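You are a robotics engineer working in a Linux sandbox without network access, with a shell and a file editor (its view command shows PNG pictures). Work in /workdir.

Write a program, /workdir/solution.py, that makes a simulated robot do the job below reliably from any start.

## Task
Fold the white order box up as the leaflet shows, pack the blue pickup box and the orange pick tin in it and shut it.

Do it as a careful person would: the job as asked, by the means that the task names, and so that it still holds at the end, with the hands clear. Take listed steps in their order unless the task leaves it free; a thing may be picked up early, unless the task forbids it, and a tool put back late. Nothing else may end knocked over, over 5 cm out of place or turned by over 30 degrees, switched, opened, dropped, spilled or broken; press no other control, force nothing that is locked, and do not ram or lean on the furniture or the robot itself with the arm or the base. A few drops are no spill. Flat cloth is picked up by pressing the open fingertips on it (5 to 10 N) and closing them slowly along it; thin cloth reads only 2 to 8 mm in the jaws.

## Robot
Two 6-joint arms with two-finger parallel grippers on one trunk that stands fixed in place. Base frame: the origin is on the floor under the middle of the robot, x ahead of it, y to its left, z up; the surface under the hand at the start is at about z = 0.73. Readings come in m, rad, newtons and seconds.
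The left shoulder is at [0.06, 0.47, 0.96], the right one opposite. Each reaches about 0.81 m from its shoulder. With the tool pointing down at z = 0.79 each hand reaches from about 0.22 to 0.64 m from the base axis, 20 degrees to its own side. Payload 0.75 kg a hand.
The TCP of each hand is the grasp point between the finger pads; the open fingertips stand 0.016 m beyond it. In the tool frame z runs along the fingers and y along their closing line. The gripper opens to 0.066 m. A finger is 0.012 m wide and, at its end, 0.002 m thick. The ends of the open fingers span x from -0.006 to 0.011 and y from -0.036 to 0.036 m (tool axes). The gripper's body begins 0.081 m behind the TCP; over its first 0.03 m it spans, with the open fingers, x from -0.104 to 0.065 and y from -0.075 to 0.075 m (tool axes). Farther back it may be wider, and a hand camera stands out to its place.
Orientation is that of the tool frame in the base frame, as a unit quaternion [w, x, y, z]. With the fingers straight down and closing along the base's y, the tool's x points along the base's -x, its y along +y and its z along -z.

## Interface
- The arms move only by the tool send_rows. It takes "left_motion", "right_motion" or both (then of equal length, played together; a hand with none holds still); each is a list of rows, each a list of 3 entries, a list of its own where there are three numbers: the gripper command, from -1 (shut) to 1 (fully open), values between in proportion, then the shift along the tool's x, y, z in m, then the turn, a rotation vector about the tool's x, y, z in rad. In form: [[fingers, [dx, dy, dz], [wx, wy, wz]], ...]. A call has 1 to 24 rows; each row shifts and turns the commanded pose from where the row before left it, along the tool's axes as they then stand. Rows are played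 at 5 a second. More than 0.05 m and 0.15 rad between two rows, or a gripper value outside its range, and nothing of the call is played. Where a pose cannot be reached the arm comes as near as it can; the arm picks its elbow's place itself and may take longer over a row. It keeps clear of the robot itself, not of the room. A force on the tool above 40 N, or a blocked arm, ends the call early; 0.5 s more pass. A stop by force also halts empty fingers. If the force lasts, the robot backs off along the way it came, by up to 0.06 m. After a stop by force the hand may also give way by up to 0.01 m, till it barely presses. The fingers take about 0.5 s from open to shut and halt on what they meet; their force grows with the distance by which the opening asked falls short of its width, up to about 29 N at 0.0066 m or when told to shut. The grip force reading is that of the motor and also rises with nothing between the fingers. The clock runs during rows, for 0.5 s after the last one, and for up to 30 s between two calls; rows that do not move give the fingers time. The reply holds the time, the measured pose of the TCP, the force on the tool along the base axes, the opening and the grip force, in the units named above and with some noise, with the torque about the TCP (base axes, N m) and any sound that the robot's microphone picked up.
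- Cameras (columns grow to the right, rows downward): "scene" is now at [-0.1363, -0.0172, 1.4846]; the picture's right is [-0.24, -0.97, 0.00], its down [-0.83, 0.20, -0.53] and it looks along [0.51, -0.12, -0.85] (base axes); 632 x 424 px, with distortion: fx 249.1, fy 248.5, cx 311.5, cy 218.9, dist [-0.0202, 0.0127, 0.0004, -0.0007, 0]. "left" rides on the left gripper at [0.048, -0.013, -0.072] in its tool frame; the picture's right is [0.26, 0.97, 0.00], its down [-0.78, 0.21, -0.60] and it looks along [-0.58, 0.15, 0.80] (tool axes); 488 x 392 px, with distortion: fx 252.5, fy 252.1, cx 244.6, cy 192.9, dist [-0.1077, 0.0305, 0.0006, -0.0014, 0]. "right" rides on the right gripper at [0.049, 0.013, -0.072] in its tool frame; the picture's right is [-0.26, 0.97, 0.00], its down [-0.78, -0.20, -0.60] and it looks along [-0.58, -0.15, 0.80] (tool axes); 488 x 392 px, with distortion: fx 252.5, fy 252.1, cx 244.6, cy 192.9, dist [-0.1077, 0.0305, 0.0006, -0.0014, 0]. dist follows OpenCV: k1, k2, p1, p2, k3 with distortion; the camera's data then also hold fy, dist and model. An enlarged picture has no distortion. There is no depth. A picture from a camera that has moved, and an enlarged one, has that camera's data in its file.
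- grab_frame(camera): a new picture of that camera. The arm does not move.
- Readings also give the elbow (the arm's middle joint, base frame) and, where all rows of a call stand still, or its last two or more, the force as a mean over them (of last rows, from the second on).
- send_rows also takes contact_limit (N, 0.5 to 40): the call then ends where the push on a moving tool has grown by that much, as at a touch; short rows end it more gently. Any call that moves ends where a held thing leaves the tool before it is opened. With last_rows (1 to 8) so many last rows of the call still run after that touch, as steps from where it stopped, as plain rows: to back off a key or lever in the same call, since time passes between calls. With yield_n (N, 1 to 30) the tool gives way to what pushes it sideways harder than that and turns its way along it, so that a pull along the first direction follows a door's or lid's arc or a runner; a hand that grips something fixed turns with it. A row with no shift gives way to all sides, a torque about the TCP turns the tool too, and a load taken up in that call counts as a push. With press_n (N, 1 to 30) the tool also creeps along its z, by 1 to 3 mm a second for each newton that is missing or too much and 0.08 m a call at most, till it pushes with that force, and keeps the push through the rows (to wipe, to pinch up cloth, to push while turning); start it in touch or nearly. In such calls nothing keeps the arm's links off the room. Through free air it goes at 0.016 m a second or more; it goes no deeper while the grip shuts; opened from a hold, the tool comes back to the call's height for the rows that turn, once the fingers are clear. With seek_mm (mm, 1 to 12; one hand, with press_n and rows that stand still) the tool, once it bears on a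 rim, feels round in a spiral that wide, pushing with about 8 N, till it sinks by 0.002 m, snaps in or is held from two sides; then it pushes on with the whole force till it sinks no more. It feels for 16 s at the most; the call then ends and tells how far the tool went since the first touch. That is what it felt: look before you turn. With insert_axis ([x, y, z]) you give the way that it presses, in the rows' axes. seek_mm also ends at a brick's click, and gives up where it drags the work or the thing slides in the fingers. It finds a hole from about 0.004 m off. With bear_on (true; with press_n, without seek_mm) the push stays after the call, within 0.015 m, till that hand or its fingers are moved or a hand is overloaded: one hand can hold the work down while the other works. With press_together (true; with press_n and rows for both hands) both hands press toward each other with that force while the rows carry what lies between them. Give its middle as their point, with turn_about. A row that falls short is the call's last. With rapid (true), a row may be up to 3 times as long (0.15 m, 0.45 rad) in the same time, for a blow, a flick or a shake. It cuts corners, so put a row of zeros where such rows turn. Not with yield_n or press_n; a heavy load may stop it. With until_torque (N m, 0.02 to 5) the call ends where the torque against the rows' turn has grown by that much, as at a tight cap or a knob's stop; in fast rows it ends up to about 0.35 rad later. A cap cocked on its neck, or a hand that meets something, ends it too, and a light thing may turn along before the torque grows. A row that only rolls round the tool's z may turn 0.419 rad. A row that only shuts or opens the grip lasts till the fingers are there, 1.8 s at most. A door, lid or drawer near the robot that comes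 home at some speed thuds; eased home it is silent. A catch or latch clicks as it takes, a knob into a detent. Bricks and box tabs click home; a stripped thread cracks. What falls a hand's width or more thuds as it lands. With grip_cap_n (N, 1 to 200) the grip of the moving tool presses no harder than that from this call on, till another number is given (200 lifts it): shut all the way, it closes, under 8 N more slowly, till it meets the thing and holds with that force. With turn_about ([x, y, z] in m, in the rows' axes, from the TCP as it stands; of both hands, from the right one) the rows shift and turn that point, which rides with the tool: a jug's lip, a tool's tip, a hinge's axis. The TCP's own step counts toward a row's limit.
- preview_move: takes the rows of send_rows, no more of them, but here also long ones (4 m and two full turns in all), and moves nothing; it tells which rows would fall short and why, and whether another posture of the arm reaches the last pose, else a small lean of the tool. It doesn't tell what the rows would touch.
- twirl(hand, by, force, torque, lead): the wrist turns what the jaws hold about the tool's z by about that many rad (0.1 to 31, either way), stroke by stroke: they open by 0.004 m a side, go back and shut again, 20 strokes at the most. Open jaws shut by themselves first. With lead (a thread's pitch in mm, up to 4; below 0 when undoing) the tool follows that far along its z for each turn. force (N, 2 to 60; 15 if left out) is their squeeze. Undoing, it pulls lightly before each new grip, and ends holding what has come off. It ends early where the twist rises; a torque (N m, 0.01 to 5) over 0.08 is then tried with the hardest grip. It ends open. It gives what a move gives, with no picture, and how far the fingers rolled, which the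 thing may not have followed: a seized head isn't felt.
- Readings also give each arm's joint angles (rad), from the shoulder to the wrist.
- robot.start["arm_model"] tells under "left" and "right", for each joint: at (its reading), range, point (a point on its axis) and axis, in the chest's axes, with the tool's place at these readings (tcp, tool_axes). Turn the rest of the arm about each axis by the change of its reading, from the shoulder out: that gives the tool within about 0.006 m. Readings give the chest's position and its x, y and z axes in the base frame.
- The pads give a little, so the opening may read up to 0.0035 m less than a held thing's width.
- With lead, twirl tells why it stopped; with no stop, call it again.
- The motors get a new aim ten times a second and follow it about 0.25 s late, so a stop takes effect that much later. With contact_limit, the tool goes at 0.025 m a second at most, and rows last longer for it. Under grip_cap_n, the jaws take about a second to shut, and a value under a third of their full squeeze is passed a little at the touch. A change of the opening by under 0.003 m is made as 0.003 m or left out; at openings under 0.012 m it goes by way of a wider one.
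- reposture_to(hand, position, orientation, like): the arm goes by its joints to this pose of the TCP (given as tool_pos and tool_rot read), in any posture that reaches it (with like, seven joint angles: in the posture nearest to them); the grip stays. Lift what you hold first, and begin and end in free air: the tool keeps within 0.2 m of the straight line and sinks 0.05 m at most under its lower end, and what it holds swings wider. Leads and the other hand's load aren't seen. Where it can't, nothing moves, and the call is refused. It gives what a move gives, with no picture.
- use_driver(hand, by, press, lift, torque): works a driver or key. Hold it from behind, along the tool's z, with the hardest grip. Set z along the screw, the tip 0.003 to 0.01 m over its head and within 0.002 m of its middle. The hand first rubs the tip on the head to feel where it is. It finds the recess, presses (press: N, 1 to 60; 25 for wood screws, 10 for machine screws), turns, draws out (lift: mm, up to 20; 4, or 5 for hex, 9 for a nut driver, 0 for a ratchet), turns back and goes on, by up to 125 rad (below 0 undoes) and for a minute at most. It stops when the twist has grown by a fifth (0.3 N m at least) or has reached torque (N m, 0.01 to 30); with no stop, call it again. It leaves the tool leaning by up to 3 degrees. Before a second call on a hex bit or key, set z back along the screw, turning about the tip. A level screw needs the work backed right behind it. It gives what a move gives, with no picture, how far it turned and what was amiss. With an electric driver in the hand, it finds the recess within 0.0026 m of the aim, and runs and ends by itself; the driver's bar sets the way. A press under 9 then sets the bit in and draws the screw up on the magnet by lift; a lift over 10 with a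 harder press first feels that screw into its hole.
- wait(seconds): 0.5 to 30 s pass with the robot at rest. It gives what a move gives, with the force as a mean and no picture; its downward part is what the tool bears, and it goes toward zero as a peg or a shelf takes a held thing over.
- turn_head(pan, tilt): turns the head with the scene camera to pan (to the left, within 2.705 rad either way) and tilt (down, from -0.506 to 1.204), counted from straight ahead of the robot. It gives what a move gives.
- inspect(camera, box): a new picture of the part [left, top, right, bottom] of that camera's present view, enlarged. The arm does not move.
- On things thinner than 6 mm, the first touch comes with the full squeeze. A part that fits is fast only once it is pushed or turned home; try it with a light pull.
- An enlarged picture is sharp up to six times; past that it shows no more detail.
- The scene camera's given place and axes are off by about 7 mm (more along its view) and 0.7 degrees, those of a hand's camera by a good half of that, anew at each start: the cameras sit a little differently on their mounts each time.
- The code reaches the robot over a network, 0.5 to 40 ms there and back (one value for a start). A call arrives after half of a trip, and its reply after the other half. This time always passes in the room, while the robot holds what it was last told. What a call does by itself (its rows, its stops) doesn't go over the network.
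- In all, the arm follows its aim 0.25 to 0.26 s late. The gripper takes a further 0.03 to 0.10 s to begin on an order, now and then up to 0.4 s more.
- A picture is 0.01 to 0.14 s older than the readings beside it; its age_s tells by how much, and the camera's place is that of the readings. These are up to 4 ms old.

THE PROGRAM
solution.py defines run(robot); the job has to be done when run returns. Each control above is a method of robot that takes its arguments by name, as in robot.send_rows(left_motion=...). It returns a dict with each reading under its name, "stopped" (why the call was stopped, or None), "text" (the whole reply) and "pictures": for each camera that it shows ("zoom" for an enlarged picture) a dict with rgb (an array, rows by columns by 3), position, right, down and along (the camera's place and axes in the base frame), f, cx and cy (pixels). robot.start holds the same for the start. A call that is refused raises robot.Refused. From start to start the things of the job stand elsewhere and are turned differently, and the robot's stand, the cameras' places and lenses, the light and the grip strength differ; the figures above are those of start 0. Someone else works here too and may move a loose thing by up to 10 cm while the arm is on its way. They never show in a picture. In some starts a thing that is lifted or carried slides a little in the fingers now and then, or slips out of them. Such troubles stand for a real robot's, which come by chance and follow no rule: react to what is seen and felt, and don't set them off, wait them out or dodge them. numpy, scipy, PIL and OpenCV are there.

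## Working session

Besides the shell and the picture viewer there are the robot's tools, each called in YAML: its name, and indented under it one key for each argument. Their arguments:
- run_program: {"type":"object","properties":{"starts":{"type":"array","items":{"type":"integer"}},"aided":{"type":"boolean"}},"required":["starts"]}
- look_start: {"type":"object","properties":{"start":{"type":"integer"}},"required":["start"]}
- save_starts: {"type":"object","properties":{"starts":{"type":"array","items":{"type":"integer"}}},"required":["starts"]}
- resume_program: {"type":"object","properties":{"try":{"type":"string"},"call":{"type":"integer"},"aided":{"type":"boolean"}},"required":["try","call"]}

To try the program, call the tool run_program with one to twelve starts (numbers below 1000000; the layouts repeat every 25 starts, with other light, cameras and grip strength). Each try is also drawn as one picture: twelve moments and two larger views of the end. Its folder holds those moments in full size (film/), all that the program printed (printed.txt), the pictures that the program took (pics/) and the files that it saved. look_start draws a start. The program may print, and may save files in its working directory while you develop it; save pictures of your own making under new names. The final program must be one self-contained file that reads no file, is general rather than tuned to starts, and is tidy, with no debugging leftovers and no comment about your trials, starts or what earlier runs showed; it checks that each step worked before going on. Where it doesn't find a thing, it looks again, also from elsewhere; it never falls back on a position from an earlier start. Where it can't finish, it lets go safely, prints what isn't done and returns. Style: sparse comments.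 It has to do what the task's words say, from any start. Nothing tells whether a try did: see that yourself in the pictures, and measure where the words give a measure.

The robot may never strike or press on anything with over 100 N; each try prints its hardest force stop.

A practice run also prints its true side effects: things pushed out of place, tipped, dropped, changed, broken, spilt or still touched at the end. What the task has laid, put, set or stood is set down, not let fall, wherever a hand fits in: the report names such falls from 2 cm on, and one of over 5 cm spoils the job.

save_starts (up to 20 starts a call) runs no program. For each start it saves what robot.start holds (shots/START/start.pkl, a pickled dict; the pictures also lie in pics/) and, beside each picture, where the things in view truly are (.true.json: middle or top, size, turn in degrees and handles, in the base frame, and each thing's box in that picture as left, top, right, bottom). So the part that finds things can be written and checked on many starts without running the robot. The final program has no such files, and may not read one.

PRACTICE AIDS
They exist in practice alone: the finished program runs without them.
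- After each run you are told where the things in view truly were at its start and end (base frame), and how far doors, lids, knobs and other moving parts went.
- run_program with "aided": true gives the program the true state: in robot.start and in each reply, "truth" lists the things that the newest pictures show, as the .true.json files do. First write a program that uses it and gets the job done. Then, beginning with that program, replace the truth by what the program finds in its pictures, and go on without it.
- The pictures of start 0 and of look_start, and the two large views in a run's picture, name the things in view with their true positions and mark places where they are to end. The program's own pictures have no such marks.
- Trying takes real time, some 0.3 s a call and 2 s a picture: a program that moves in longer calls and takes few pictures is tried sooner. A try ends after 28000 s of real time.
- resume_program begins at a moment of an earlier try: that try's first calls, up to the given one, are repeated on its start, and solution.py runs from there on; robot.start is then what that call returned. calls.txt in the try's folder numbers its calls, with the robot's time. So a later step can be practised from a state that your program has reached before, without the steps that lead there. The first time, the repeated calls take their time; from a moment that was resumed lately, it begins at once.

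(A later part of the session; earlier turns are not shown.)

```bash
cd /workdir && wc -l src/*.py dev/aid.py && cat mk.sh
```

```text
  291 src/a_arm.py
   81 src/b_box.py
  170 src/c_see.py
   55 src/c_see2.py
  226 src/d_eyes.py
  260 src/e_tray.py
  220 src/f_lid.py
  170 src/g_job.py
  135 dev/aid.py
 1608 total
if [ "$1" = final ]; then cat src/*.py | grep -v '#D$' > solution.py; else cat src/*.py dev/aid.py "$@" > solution.py; fi
```

```bash
cd /workdir && cat src/g_job.py
```

```text
ROLLED = {'front wall': 89.5, 'wall top': 81, 'inner wall': 98, 'left side': 88.6, 'right side': 88.6,
          'left front ear': 89.6, 'right front ear': 89.6}
# Where the box has to lie for both hands to reach their work, the slack in that, and how it is brought there.
FOR_SIDES = Box((0.435, 0.12), 12 * DEG), (9, 15, 3.5), Tray.shift, ([(0, 290), (0, 230), (30, 170), (40, 120)], [(0, -170), (-40, -170), (0, -125)])
FOR_TRAY = Box((0.392, 0.11), -3 * DEG), (9, 15, 3.5), Tray.shift, ([(0, 290), (0, 200)], [(0, -175), (0, -20)])
FOR_LID = Box((0.402, 0.1), -4 * DEG), (16, 22, 6), Lid.drag
FOR_WINGS = Box((0.328, 0.01), -89 * DEG), (13, 13, 4.5), Lid.drag
FOR_SHUTTING = Box((0.372, 0.04), -5 * DEG), (22, 20, 8), Lid.drag


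class Job(Lid):
    def grasp(self, item, place):
        """The poses to take an item and to set it down that suit the arm best."""
        arm, grips = self.right, []
        for lean, flip, again in itertools.product((0, 10, -10, 20, -20, 30, -30), (0, 180), (90, 270)):
            hand = frame([sin(lean), 0, -cos(lean)], Y)
            take = Pose(place[:3] + Z * (0.005 + 0.005 * abs(sin(lean))), rotv(Z * (place[3] + flip * DEG)) @ hand)
            put = Pose(self.box.at(*item.spot, 3) + Z * (take.p - place[:3]), self.box.B @ rotv(Z * again * DEG) @ hand, 0.0)
            way = [take.up(0.08).toward(put.up(0.08), t) for t in np.linspace(0, 1, 8)]
            swing = np.linalg.norm(logr(take.R.T @ put.R))
            grips.append((min(arm.room([take, *way, put]), 0.4) - 0.002 * abs(lean) - 0.03 * swing, take, put))
        return max(grips, key=lambda grip: grip[0])[1:]

    def pack(self, item, place):
        arm, views, (take, _) = self.right, [], self.grasp(item, place)
        for aside in ((0.04, 0, 0), (0.06, 0.04, -0.01), (0.03, -0.045, -0.02)):
            self.travel(arm, take.but(p=take.p + take.R @ aside).up(0.07))
            views.append(self.shoot(arm))
            seen = item.find(views + [self.zoom(place[None, :3], 0.12)], place[:2], 0.05) if len(views) > 1 else None
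            self.keep('goods', (list(views), item.name, seen))  #D
            if seen is not None:
                break
        else:
            raise Failed(f'the {item.name} is not where it was seen')
        self.spotted(item, place, seen)  #D
        take, put = self.grasp(item, seen)
        self.travel(arm, take.up(0.04), TABLE + 0.05)
        self.go(arm, take, free=True, step=0.015)
        if abs(self.grip(arm, take, 12) - item.size[1]) > 0.006:
            raise Failed(f'the {item.name} was not gripped')
        way = [take.but(w=0).toward(put, t) for t in np.linspace(0, 1, 12)]
        apart = [np.abs(self.box.B.T @ (pose.p - self.box.c))[:2].max() for pose in way]
        self.go(arm, *[pose.up(TABLE + np.interp(d, (0.17, 0.21), (0.075, 0.05)) - pose.p[2]) for pose, d in zip(way, apart)], put.up(0.025), free=True)
        if abs(arm.opening - item.size[1]) > 0.006:
            raise Failed(f'the {item.name} slipped from the fingers')
        self.go(arm, put.up(-0.003), put.up(-0.003), step=0.006)
        self.release(arm, put, min(item.size[1] + 0.016, JAWS))
        self.go(arm, arm.aim.up(0.09))

    def clear(self):
        """Let go of everything and lift the hands."""
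        for arm in self.arms:
            arm.bias = np.zeros(6)
        here = {arm: Pose(arm.tip, arm.R, min(JAWS, arm.opening + 0.016)) for arm in self.arms if not arm.parked()}
        for ways in ({arm: [pose] * 5 for arm, pose in here.items()},
                     {arm: [pose.back(0.03).up(0.01), pose.back(0.04).up(0.06)] for arm, pose in here.items() if pose.p[2] < 1.0}):
            with contextlib.suppress(Failed, self.robot.Refused):
                self.move(ways, grip_cap_n=200, anyway=True)
        for arm in here:
            pose = arm.tcp(arm.q - arm.offset)
            with contextlib.suppress(self.robot.Refused):
                self.take(self.robot.reposture_to(hand=arm.name, position=pose.p.tolist(), orientation=np.roll(Rot.from_matrix(pose.R).as_quat(), 1).tolist()))
                arm.settle(arm.aim.w)
                arm.command = pose

    def attempt(self, step, *more):
        try:
            step(*more)
        except (Failed, self.robot.Refused) as trouble:
            print('starting over:', str(trouble)[:160])
            self.trace(trouble)  #D
            self.clear()
        self.park()

    def bring(self, goal, slack, step, *more):
        """Have the box at the goal, within the slack (mm, mm, degrees)."""
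        for ease in (1, 1, 1, 1.25, 1.5, 2):
            if (np.abs(np.r_[(self.box.c - goal.c)[:2] / MM, (self.box.yaw - goal.yaw) / DEG]) / slack < ease).all():
                return
            self.attempt(step, self, goal, *more)
            self.look_lid() if self.fixed else self.look()
        raise Failed('the box could not be brought into reach')

    def until(self, wanted, place, step, *more):
        """Do a step till its creases are seen to stand as wanted: the least and the usual angle of each."""
        for _ in range(4):
            self.bring(*place)
            self.attempt(step, *more)
            self.look({**{name: self.box.angles[name] for name in ('back wall', 'lid') if self.fixed}, **{name: usual for name, (_, usual) in wanted.items()}})
            if all(self.box.angles[name] >= least for name, (least, _) in wanted.items()):
                return
        raise Failed('not folded: ' + ', '.join(wanted))

    def survey(self):
        self.park()
        for _ in range(3):
            self.box = self.find_blank()
            self.bring(*FOR_SIDES)
            self.attempt(self.calibrate)
            if self.calibrated:
                return self.look()
        raise Failed('the cameras could not be calibrated')

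    def make_sides(self):
        for step, angles in ((self.pry, (4.5, 8)), (self.sweep, (66, 70))):
            for s in (1, -1):
                self.until({SIDE[s] + ' side': angles}, FOR_SIDES, step, s)

    def make_ears(self):
        for e, s in itertools.product((1, -1), repeat=2):
            self.until({f'{SIDE[s]} {END[e]} ear': (78, 88)}, FOR_TRAY, self.ear, s, e)

    def make_front(self):
        self.clicks = 0
        for _ in range(4):
            self.bring(*FOR_TRAY)
            self.attempt(self.roll)
            if self.clicks:
                self.box, self.fixed = self.box.but(ROLLED), (*ROLLED, 'left back ear', 'right back ear')
                return self.look()
            self.look(ROLLED)
        raise Failed('the tabs of the front wall did not click in')

    def make_lid(self):
        self.until({'back wall': (30, 44), 'lid': (40, 52)}, FOR_LID, self.raise_lid, FOR_WINGS[0])

    def make_wings(self):
        self.until({'left lid wing': (82, 96)}, FOR_WINGS, self.fold_wing, -1)
        self.until({'left lid wing': (94, 101), 'right lid wing': (88, 96)}, FOR_WINGS, self.fold_wing, 1)

    def make_flap(self):
        def fold_and_carry():
            self.fold_flap()
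            self.carry(FOR_SHUTTING[0])
        self.until({'lid flap': (42, 57)}, FOR_WINGS, fold_and_carry)
        self.bring(*FOR_SHUTTING)

    def fill(self):
        for item in GOODS:
            for left in range(5, -1, -1):
                place = self.find(item)
                self.park()
                self.look_lid()
                off = np.linalg.norm((place[:3] - self.box.at(*item.spot))[:2])
                if off < (0.022 if left > 2 else 0.04):
                    break
                if not left:
                    raise Failed(f'the {item.name} is not packed')
                self.attempt(self.pack, item, place)

    def close(self):
        self.until({'back wall': (82, 88), 'lid': (87, 93), 'lid flap': (0, 86)}, FOR_SHUTTING, self.shut)

    def work(self):
        for stage in (self.survey, self.make_sides, self.make_ears, self.make_front, self.make_lid, self.make_wings, self.make_flap, self.fill, self.close):
            if self.begin(stage): continue  #D
            stage()


def run(robot):
    job = Job(robot)
    try:
        job.work()
    except (Failed, robot.Refused) as trouble:
        print('Not done:', str(trouble)[:200])
        job.trace(trouble)  #D
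        job.clear()
    finally:  #D
        job.save()  #D
```

```bash
cd /workdir && cat src/f_lid.py
```

```text
# The back wall's and the lid's angles while the box is held by its flat flap.
HUNG = 51, 52


class Lid(Tray):
    """Steps 6 to 8 of the leaflet."""

    def on_flap(self, box, flap, w=0.0, r=12):
        """Jaws on the faces of the lid's flap, leaning toward the left arm."""
        way = np.array([0, cos(flap), sin(flap)])
        p, L = box.lid(*([0, 183.2, 0] + r * way))
        return Pose(p, L @ frame(sin(25) * X - cos(25) * way, np.cross(way, X)), w)

    def on_front(self, box, tilt=0, w=0.0):
        """Jaws on the faces of the front wall, with the tray tipped on that wall's foot."""
        Q, foot = rotv(box.B @ X * tilt * DEG), box.at(0, -100)
        return Pose(foot + Q @ (box.at(-40, -95, 24) - foot), Q @ frame(box.B @ [sin(25), 0, -cos(25)], box.B @ Y), w)

    def take_card(self, arm, pose, what):
        self.go(arm, *[pose.but(w=w) for w in (JAWS, 0.04, 0.02)], step=0.02, grip_cap_n=200)
        if not 0.001 < self.grip(arm, pose) < 0.005:
            raise Failed(f'the {what} was not gripped')

    def look_lid(self, *more):
        return self.look({name: self.box.angles[name] for name in ('back wall', 'lid', *more)})

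    def above(self, pose):
        """The height at which open jaws pass over the box."""
        return np.vstack(corners(self.box))[:, 2].max() + 0.015 + JAWS / 2 * abs(pose.R[2, 1])

    def take_flap(self):
        """Grip the flap; the hand's pitch is kept where the wrist is at ease, and flap and lid give way to it."""
        back, lid, flap = (self.box.angles[name] for name in ('back wall', 'lid', 'lid flap'))
        pitch = np.clip(back + lid + flap, 104, 140)
        wide = self.on_flap(self.box, pitch - back - lid, JAWS)
        self.travel(self.left, wide.back(0.05), self.above(wide))
        self.take_card(self.left, wide, 'flap')
        self.box = self.box.bent(*HUNG) if flap < 20 else self.box
        self.box = self.box.but({'lid flap': pitch - self.box.angles['back wall'] - self.box.angles['lid']})
        self.go(self.left, self.on_flap(self.box, self.box.angles['lid flap']), step=0.015)

    def carry(self, goal, r=12):
        """Swing the box round by its flap, and let go of it."""
        arm, flap = self.left, self.box.angles['lid flap']
        self.go(arm, *[self.on_flap(b, flap, r=r) for b in self.box.stages(goal, 16)], free=True)
        self.box = Box(goal.c, goal.yaw, self.box.angles).bent(42, 47)
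        self.release(arm, arm.aim, 0.05)
        clear = arm.aim.back(0.05)
        self.go(arm, clear, clear.up(max(0, self.above(clear) - clear.p[2])))

    def take_wall(self, hold, thick):
        arm = self.right
        self.travel(arm, hold.but(w=0.04).up(0.05))
        self.go(arm, hold.but(w=0.04), free=True, step=0.015)
        self.go(arm, hold.but(w=0.03), hold.but(w=0.015), grip_cap_n=200)
        if not 0.4 * thick < self.grip(arm, hold) < thick + 0.004:
            raise Failed('a wall was not gripped')

    def drag(self, goal):
        """Slide the box by the wall that faces the right arm; a long way round it goes by its flap."""
        if abs(goal.yaw - self.box.yaw) > 30 * DEG and self.box.angles['lid'] > 30:
            self.take_flap()
            return self.carry(goal)
        arm, front = self.right, self.box.yaw > -45 * DEG
        grips = [((u, -95, 25), frame([sin(lean), 0, -cos(lean)], Y)) for u, lean in ((-15, 5), (-40, 25))] if front else [((91.5, 0, 26), frame(-Z, X))]
        way = max(([Pose(b.at(*spot), b.B @ hand, 0.0) for b in self.box.stages(goal, 8)] for spot, hand in grips), key=arm.room)
        self.take_wall(way[0], 0.009 if front else 0.003)
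        self.go(arm, *way, way[-1], free=True)
        self.release(arm, arm.aim, 0.03)
        self.go(arm, arm.aim.up(0.05))
        self.box = Box(goal.c, goal.yaw, self.box.angles)

    def raise_lid(self, goal):
        """Stand the back wall and the lid up, and turn the box to the goal by the flap."""
        box, arm, other = self.box, self.left, self.right
        names = 'back wall', 'lid', 'lid flap'  #D

        def at(back, lid, flap=0, r=12):
            return self.on_flap(box.bent(back, lid), flap, r=r)
        hold, flat = self.on_front(box), box.lid(0, 195)[0][2] < TABLE + 0.06
        back, lid = (13, 7) if flat else (box.angles['back wall'], box.angles['lid'])
        take = (at(10, 0).but(p=box.at(0, 327, 84)) if flat else at(back, lid)).but(w=JAWS)
        self.travel(arm, take.back(0.06), max(TABLE + 0.09, take.back(0.06).p[2]))
        self.take_wall(hold, 0.009)
        if flat:
            # Tipping the tray lifts the flap to the other hand.
            self.go(other, *[self.on_front(box, t) for t in (3, 6, 10, 14, 14)])
        self.take_card(arm, take.but(p=take.p + (other.tip - other.aim.p) @ box.B @ Y * box.B @ Y), 'flap')
        self.say('gripped', *names)  #D
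        self.move({arm: [arm.aim.toward(at(back, lid), t) for t in (0.25, 0.5, 0.75, 1, 1)], other: [self.on_front(box, t) for t in (10 * flat, 6 * flat, 3 * flat, 0, -2)]})
        box = Box(box.at(0, (other.tip - other.aim.p) @ box.B @ Y / MM), box.yaw, box.angles)
        self.go(arm, *[at(b, c, 0, 14 + b / 12) for b, c in np.linspace((back, lid), (92, 18), 11)[1:]], at(92, 25, 0, 21))
        self.say('A', *names)  #D
        down = -box.bent(42, 90).lid(0, 0)[1] @ Y
        self.go(arm, *[at(92 - 50 * t, 25 + 65 * t, -20 * t, 21 - 16 * t).but(F=6 * t * down) for t in np.linspace(0.15, 1, 7)])
        for push in (8, 10, 12, 15):
            if arm.tip[2] > arm.aim.p[2] + 0.004:
                self.go(arm, *[arm.aim.but(F=push * down)] * 2)
        self.say('B', *names, round((arm.tip - arm.aim.p)[2] / MM), round(np.linalg.norm(arm.aim.F)))  #D
        self.go(arm, at(46, 68, 0, 5), at(*HUNG, 0, 5), free=True)
        self.go(other, hold)
        self.release(other, hold, 0.03)
        self.go(other, hold.but(w=0.03).up(0.04), other.finger(box.at(0, -200, 80), 26).but(w=0.03))
        self.park(other)
        self.box = box.bent(*HUNG)
        self.carry(goal, 5)

    def on_wing(self, box, s, angle, w=0.0):
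        """Jaws on the faces of a wing, from its upper end."""
        way = np.array([s * cos(angle), 0, sin(angle)])
        p, L = box.lid(*([87.3 * s, 140, 0] + 17 * way))
        return Pose(p, L @ frame(-cos(62) * way - sin(62) * Y, np.cross(way, Y)), w)

    def round_wing(self, box, s, u, n, w, push=0):
        """Jaws across the lid's edge: their middle so far out from the wing's crease and off the lid."""
        p, L = box.lid((87.3 + u) * s, 125, n)
        wedge = sin(2) * (box.angles[SIDE[s] + ' lid wing'] > 40)
        return Pose(p, L @ frame([-s * cos(20), -sin(20), wedge], s * Z), w * MM, -s * push * L @ X)

    def wrap(self, box, s):
        """While the other hand holds the lid, slide the jaws over its edge and pinch the wing flat; tells how deep they sit."""
        arm, other = self.hands(-s)
        hold, bent = other.aim, box.angles[SIDE[s] + ' lid wing'] > 40

        def go(*steps):
            way = [self.round_wing(box, s, u, n, w, push * bent) for u, n, w, push in steps]
            self.move({arm: way, other: [hold.but(F=-pose.F) for pose in way]})

        def depth():
            return (box.lid(87.3 * s, 125)[0] + other.tip - hold.p - arm.tip) @ box.B @ X * s / MM
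        self.travel(arm, self.round_wing(box, s, 65, 6, 34).up(0.04))
        self.go(arm, self.round_wing(box, s, 55, 6, 34), free=True)
        # Wider jaws would take the wing by its edge, and it would prop them open.
        go((28, 6, 34, 0), (16, 6, 34, 0), (6, 6, 34, 2), (-3, 6, 34, 4), (-12, 8, 32, 5), (-21, 10, 32, 6), *[(-30, 10, 32, 7)] * 2)
        self.say('in', round(depth()))  #D
        for push in (9, 11, 13):
            if bent and depth() < 26:
                go(*[(-30, 10, 32, push)] * 2)
                self.say('', round(depth()))  #D
        go((-30, 8, 24, 6), (-30, 5, 14, 4), (-30, 2, 0, 2), (-30, 1, 0, 0))
        if not 0.001 < self.grip(arm, arm.aim) < 0.012:
            raise Failed(f'a wing was not pinched flat (jaws at {arm.opening:.4f})')
        deep = np.clip(depth(), 15, 45)
        go((-deep, 1, 0, 0))
        self.say('pinched', SIDE[s] + ' lid wing', round(deep))  #D
        return deep

    def unwrap(self, box, s):
        self.go(self.hands(-s)[0], *[self.round_wing(box, s, *at) for at in ((-30, 7, 20), (-28, 14, 42), *[(-26, 22, 64)] * 3, (58, 22, 64))])

    def fold_wing(self, s):
        """Roll a wing in by its faces and pinch it flat, while the other hand holds the lid's far edge."""
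        box, arm, name = self.box, self.hands(-s)[0], SIDE[s] + ' lid wing'
        names = 'back wall', 'lid', name  #D
        wide = self.on_wing(box, s, box.angles[name], JAWS)
        self.travel(arm, wide.back(0.055), wide.back(0.07).p[2])
        self.take_card(arm, wide, 'wing')
        box = box.bent(box.angles['back wall'], 98 - box.angles['back wall'])
        self.go(arm, self.on_wing(box, s, box.angles[name]))
        self.say('taken', *names)  #D
        self.wrap(box, -s)
        self.go(arm, *[self.on_wing(box, s, t) for t in np.linspace(box.angles[name], 142, 12)], self.on_wing(box, s, 142))
        self.say('rolled', *names)  #D
        self.go(arm, *[self.on_wing(box, s, t) for t in np.linspace(130, 70, 6)])
        self.release(arm, arm.aim, 0.03)
        above = arm.aim.back(0.045)
        self.go(arm, above, above.but(R=self.on_wing(box, s, 10).R))
        box = box.but({name: 68})
        self.wrap(box, s)
        self.unwrap(box, s)
        self.unwrap(box, -s)

    def fold_flap(self):
        """Fold the flap in while the other hand holds the lid by a wing."""
        arm, other = self.left, self.right
        self.take_flap()
        deep = self.wrap(self.box, 1)
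        start, box = self.box.angles['lid flap'], self.box.bent(41, 50)
        for way in (np.linspace(start + 15, start + 25, 3), np.r_[np.linspace(start + 33, 116, 9), 116], np.linspace(105, 52, 5)):
            self.move({arm: [self.on_flap(box, t) for t in way], other: [self.round_wing(box, 1, -deep, 1, 0)]})
            self.say('folded', 'back wall', 'lid', 'lid flap')  #D
        self.unwrap(box, 1)
        self.park(other)
        self.box = box.but({'lid flap': 52})

    def shut(self):
        """One hand brings the lid down and backs the box; the other tucks the flap in."""
        box, left, right = self.box, self.left, self.right
        stop = right.finger(box.at(0, -104, 28), 50, box.B @ Y)
        names = 'back wall', 'lid', 'left lid wing', 'right lid wing', 'lid flap'  #D

        def behind(v, push=0):
            across = box.B @ [0, -sin(48), cos(48)]
            return Pose(box.at(0, v, 32) + across * JAWS / 2, frame(box.B @ [0, -cos(48), -sin(48)], -across), JAWS, -push * box.B @ Y, Y * JAWS / 2)

        def tuck(gape, s, tilt, push=0, press=0):
            """One fingertip on the lid, so far from its crease; the other hangs over the flap."""
            p, L = box.bent(88, 92 - gape).lid(0, s, -HALF)
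            across = L @ [0, cos(tilt), sin(tilt)]
            return Pose(p + across * JAWS / 2, frame(L @ [0, -sin(tilt), cos(tilt)], across), JAWS, -push * L @ Y - press * Z)
        self.move({left: left.route(behind(260), TABLE + 0.09), right: right.route(stop.back(0.015), TABLE + 0.09)}, free=True)
        self.go(right, stop, step=0.008)
        self.against(left, [behind(v, 0 if v > 190 else 4) for v in (220, 195, 180, 165, 150, 135, 120, 110, 102, 97, 97)], right, stop)
        self.say('lowered', *names)  #D
        if (left.tip - left.aim.p - right.tip + right.aim.p) @ box.B @ Y > 0.009:
            self.move({left: [behind(230)], right: [stop]})
            raise Failed('a wing caught on a side wall')
        over = tuck(32, 155, 32)
        self.go(right, stop.back(0.05), tuck(32, 240, 38).up(0.02), tuck(32, 200, 34).up(0.04), over.up(0.04), over.up(0.018), free=True)
        self.go(right, over, tuck(22, 155, 22), step=0.012)
        for way in ([(21, 140, 20, 1), (20, 132, 18, 4), (19, 124, 17, 7)], [(18, 118, 16, 8), (17, 117, 16, 8)],
                    [(gape, 117, 16, 8, 2) for gape in (14, 12, 10)],
                    [(10, 121, 16, 3, 2), (10, 127, 16, 0, 2), (10, 134, 16, -1.5, 2), (10, 140, 16, -1.5, 2)], [(9, 140, 8, -1, 2), (7, 140, 0, 0, 3)]):
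            self.move({right: [tuck(*step) for step in way], left: [behind(97 + 4 * (step[3] < 1), max(step[3], 0)) for step in way]})
            self.say('tuck', way[-1][0], *names)  #D
        self.go(left, behind(150).up(0.06))
        self.go(right, tuck(3, 140, -4, 0, 4), tuck(0, 140, -7, 0, 6), *[tuck(0, 140, -7, 0, 16)] * 2)
        self.go(right, tuck(0, 140, -7), tuck(0, 140, -7).up(0.08))
```

```bash
cd /workdir && sh mk.sh && timeout 550 python mock.py 10 | cut -c1-200 | grep -E "UNRE|TOO|Err|FAIL|line|Not done|start"; rm -f log.pkl state.pkl; cat dev/aid.py
```

```text
UNR == start 10


import pickle, time, traceback
np.set_printoptions(precision=3, suppress=True, linewidth=200)
USE_TRUTH = False
RESUME = STOP = None
class Truth:
    def __init__(s, start):
        s.T = {}; s.fresh = set(); s.yaw = 0; s.c = None; s.add(start)
    def add(s, r):
        if 'truth' not in r: return
        T = {t['name'].replace('white order box ', ''): t for t in r['truth']}
        s.T.update(T); s.fresh = set(T)
        pts = [(T[k][f], uv) for k, f, uv in (('inside', 'top', (0, 0)), ('white order box', 'centre', (0, -1.7)), ('left side', 'pivot', (-91.5, -1.7)),
               ('right side', 'pivot', (91.5, -1.7)), ('front wall', 'pivot', (0, -98.3)), ('back wall', 'pivot', (0, 94.9))) if k in T]
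        if not pts: return
        P, Q = np.array([p[:2] for p, _ in pts]), np.array([q for _, q in pts]) / 1000
        s.z = np.mean([p[2] for p, _ in pts]) + 0.0015
        yaws = [T[k]['yaw'] * DEG for k in ('inside', 'white order box') if k in T]
        a = yaws[0] if yaws else s.yaw
        if np.ptp(Q, axis=0).max() > 0.09:
            p, q = P - P.mean(0), Q - Q.mean(0)
            b = np.arctan2((q[:, 0] * p[:, 1] - q[:, 1] * p[:, 0]).sum(), (p * q).sum())
            a = b if not yaws or abs(a - b) < 0.6 * DEG else a
        s.yaw, s.c = a, np.r_[(P - Q @ rotv(Z * a)[:2, :2].T).mean(0), TABLE]
    def box(s):
        return Box(s.c, s.yaw, {k: v['now'] for k, v in s.T.items() if 'now' in v})
class Spy:
    def __init__(s, robot, T): s.robot, s.T, s.start, s.Refused, s.calls, s.time = robot, T, robot.start, robot.Refused, 0, 0
    def __getattr__(s, k):
        def f(**kw):
            r = getattr(s.robot, k)(**kw); s.T.add(r); s.calls += 1; s.time = r.get('time_s', s.time)
            for l in r.get('text', '').splitlines():
                if 'heard' in l: print('  ', l[:80])
            return r
        return f
SHORT = {n: ''.join(w[0] for w in n.split()).upper() for n in NAMES}
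Plain = Job
class Job(Plain):
    def __init__(s, robot):
        s.T = Truth(robot.start); s.log = []; s.states = {}; s.moves = []; s.mock = type(robot).__name__ == 'Mock'; s.line = ''
        spy = Spy(robot, s.T)
        if RESUME: spy.start = dict(spy.start, pictures={c: spy.grab_frame(camera=c)['pictures'][c] for c in ('scene', 'left', 'right')})
        if RESUME and 'left_tool_pos' not in spy.start: spy.start = {**spy.wait(seconds=0.5), 'pictures': spy.start['pictures']}
        super().__init__(spy)
    def keep(s, tag, data): s.log.append((tag, data, s.T.box() if s.T.c is not None else None, set(s.T.fresh), dict(s.T.T)))
    def say(s, tag, *things):
        names = [t for t in things if isinstance(t, str) and t in PANELS]
        if names and s.T.c is not None: s.robot.grab_frame(camera='scene')
        t = [(f"{SHORT[t]}{s.T.T[t]['now']:.0f}" if t in s.T.fresh else '?') if isinstance(t, str) and t in PANELS else t for t in things]
        print(f' {tag}', *t, 'w%.0f/%.0f' % (s.left.opening * 1000, s.right.opening * 1000), end=';')
    def trace(s, e):
        print('  at', s.robot.calls, [f'{x.name}:{x.lineno}' for x in traceback.extract_tb(e.__traceback__)][1:])
        if not s.mock:
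            for c in ('left', 'right'): s.robot.grab_frame(camera=c)
            if hasattr(s, 'box'): s.zoom(np.vstack(corners(s.box)))
    def take(s, reply):
        r = super().take(reply); f = [x for x in traceback.extract_stack() if x.name not in ('take', 'play', 'move', 'go', 'against', 'travel', 'both')][-1]
        s.moves.append((s.robot.calls, f'{f.name}:{f.lineno}', reply.get('stopped'), [(a.tip, a.R, a.opening, a.squeeze, a.aim.p, a.aim.R, a.aim.w, a.push()) for a in s.arms], dict(vars(s.box)) if hasattr(s, 'box') else None))
        return r
    def begin(s, stage):
        global RESUME
        if isinstance(RESUME, list): RESUME = min(RESUME, key=lambda st: np.abs(st['arms'][0]['q'] - st['arms'][0]['offset'] - s.left.q).sum() + np.abs(st['arms'][1]['q'] - st['arms'][1]['offset'] - s.right.q).sum())
        if RESUME:
            if stage.__name__ != RESUME['stage']: return True
            s.restore(RESUME); RESUME = None
        s.states[stage.__name__] = s.state(stage.__name__)
        if stage.__name__ == STOP: raise Failed('stop')
    def restore(s, st):
        s.box = Box(*st['box']); s.fix, s.fixed, s.calibrated, s.gauge = st['fix'], st['fixed'] and (*ROLLED, 'left back ear', 'right back ear'), True, st['gauge']; s.robot.calls += st['calls']; s.T.T = st['T']; s.T.c, s.T.yaw = st['Tc']
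        for a, v, (gp, gR, tp, tR, hid) in zip(s.arms, st['arms'], st['cameras']):
            vars(a).update({k: Pose(**x) if isinstance(x, dict) else x for k, x in v.items()})
            c = s.cameras[a]; c.given = c.given.seen_from(gp, gR); c.true = c.given.seen_from(tp, tR); c.true.hidden = hid
        vars(s).update(st.get('more', {}))
    def state(s, stage):
        if not s.calibrated: return None
        return copy.deepcopy(dict(stage=stage, calls=s.robot.calls, box=(s.box.c, s.box.yaw, s.box.angles), fix=s.fix, fixed=s.fixed, gauge=getattr(s, 'gauge', (np.eye(3), 0, 0, 0)), T=s.T.T, Tc=(s.T.c, s.T.yaw),
            arms=[{k: vars(x) if isinstance(x, Pose) else x for k, x in vars(a).items()} for a in s.arms],
            cameras=[(c.given.p, c.given.R, c.true.p, c.true.R, c.true.hidden) for c in s.cameras.values()]))
    def save(s):
        def plain(x):
            if isinstance(x, View): return dict(kind='view', K=x.K, p=x.p, R=x.R, rgb=cv2.imencode('.jpg', x.rgb[..., ::-1], [cv2.IMWRITE_JPEG_QUALITY, 97, cv2.IMWRITE_JPEG_SAMPLING_FACTOR, cv2.IMWRITE_JPEG_SAMPLING_FACTOR_444])[1], hidden=cv2.imencode('.png', x.hidden)[1])
            if isinstance(x, Box): return dict(kind='box', c=x.c, yaw=x.yaw, angles=x.angles)
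            if isinstance(x, Arm): return x.name
            return type(x)(map(plain, x)) if isinstance(x, (list, tuple)) else x
        pickle.dump(plain(s.log), open('log.pkl', 'wb')); pickle.dump((s.states, s.moves), open('state.pkl', 'wb'))
    def find_blank(s):
        if s.mock: return s.T.box()
        b = super().find_blank(); s.show('found', b, ()); return b
    def calibrate(s):
        if s.mock: s.calibrated = True; return
        super().calibrate(); b = s.box; s.show('calibrated', b, ())
        if s.T.c is not None: t = s.T.box(); s.gauge = rotv(Z * (b.yaw - t.yaw)), t.c, b.c, b.yaw - t.yaw
    def true(s):
        t = s.T.box(); R, a, b, turn = getattr(s, 'gauge', (np.eye(3), 0, 0, 0))
        return Box(b + R @ (t.c - a), t.yaw + turn, t.angles)
    def show(s, tag, b, names):
        text = f"\n[{s.robot.calls}] {tag}{b.c[0]*1000:.0f} {b.c[1]*1000:.0f} {b.yaw/DEG:.0f} " + ' '.join(f'{SHORT[n]}{b.angles[n]:.0f}' for n in names)
        if s.T.c is not None:
            t = s.true(); e = np.r_[(b.c - t.c)[:2] * 1000, (b.yaw - t.yaw) / DEG]
            if np.abs(e * [1, 1, 2]).max() > 3: text += ' ERR %.0f %.0f %.1f' % tuple(e)
            text += ''.join(f' !{SHORT[n]}{t.angles[n]:.0f}{b.angles[n]-t.angles[n]:+.0f}' for n in NAMES if n in s.T.fresh and abs(b.angles[n] - t.angles[n]) > (3.5 if n in names else 9))
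        print(text, end=';')
    def look(s, changes=None):
        changes = changes or {}
        if s.mock: s.box = s.box.but(changes); return s.box
        was = s.box
        try: super().look(changes)
        except Failed:
            print(' LOST', end='')
            if not (USE_TRUTH and s.T.c is not None): raise
        finally: s.keep('look', (s.views, was, changes, s.fixed if s.calibrated else NAMES, s.robot.calls))
        s.show('', s.box, changes)
        if min(s.shares) < 0.6: print(s.shares, end='')
        if USE_TRUTH and s.fixed and s.T.c is not None:
            t = s.true(); s.box = Box(t.c, t.yaw, {**s.box.angles, **{n: t.angles[n] for n in s.T.fresh if n in PANELS}})
        return s.box
    def truth_of(s, item):
        t = s.T.T[item.name]; R, a, b, turn = getattr(s, 'gauge', (np.eye(3), 0, 0, 0))
        return np.r_[b + R @ (np.array(t['centre']) - a) - Z * item.size[2] / 2, t['yaw'] * DEG + turn]
    def spotted(s, item, *places):
        print(f'\n[{s.robot.calls}]', item.name[:4], getattr(item, 'scores', ''), end=' ')
        for p in places:
            e = p - s.truth_of(item) if s.T.c is not None else p
            print('%.0f %.0f %.0f %.0f' % (*e[:3] * 1000, (e[3] / DEG + 90) % 180 - 90), end=' | ')
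    def find(s, item):
        if s.mock:
            if hasattr(item, 'done'): return np.r_[s.box.at(*item.spot), 0]
            item.done = True; item.find = lambda *a: s.truth_of(item); return s.truth_of(item)
        try: p = super().find(item)
        except Failed:
            print(' NOT FOUND', item.scores, end='')
            if not (USE_TRUTH and s.T.c is not None): raise
            p = s.truth_of(item)
        s.spotted(item, p); return p
```

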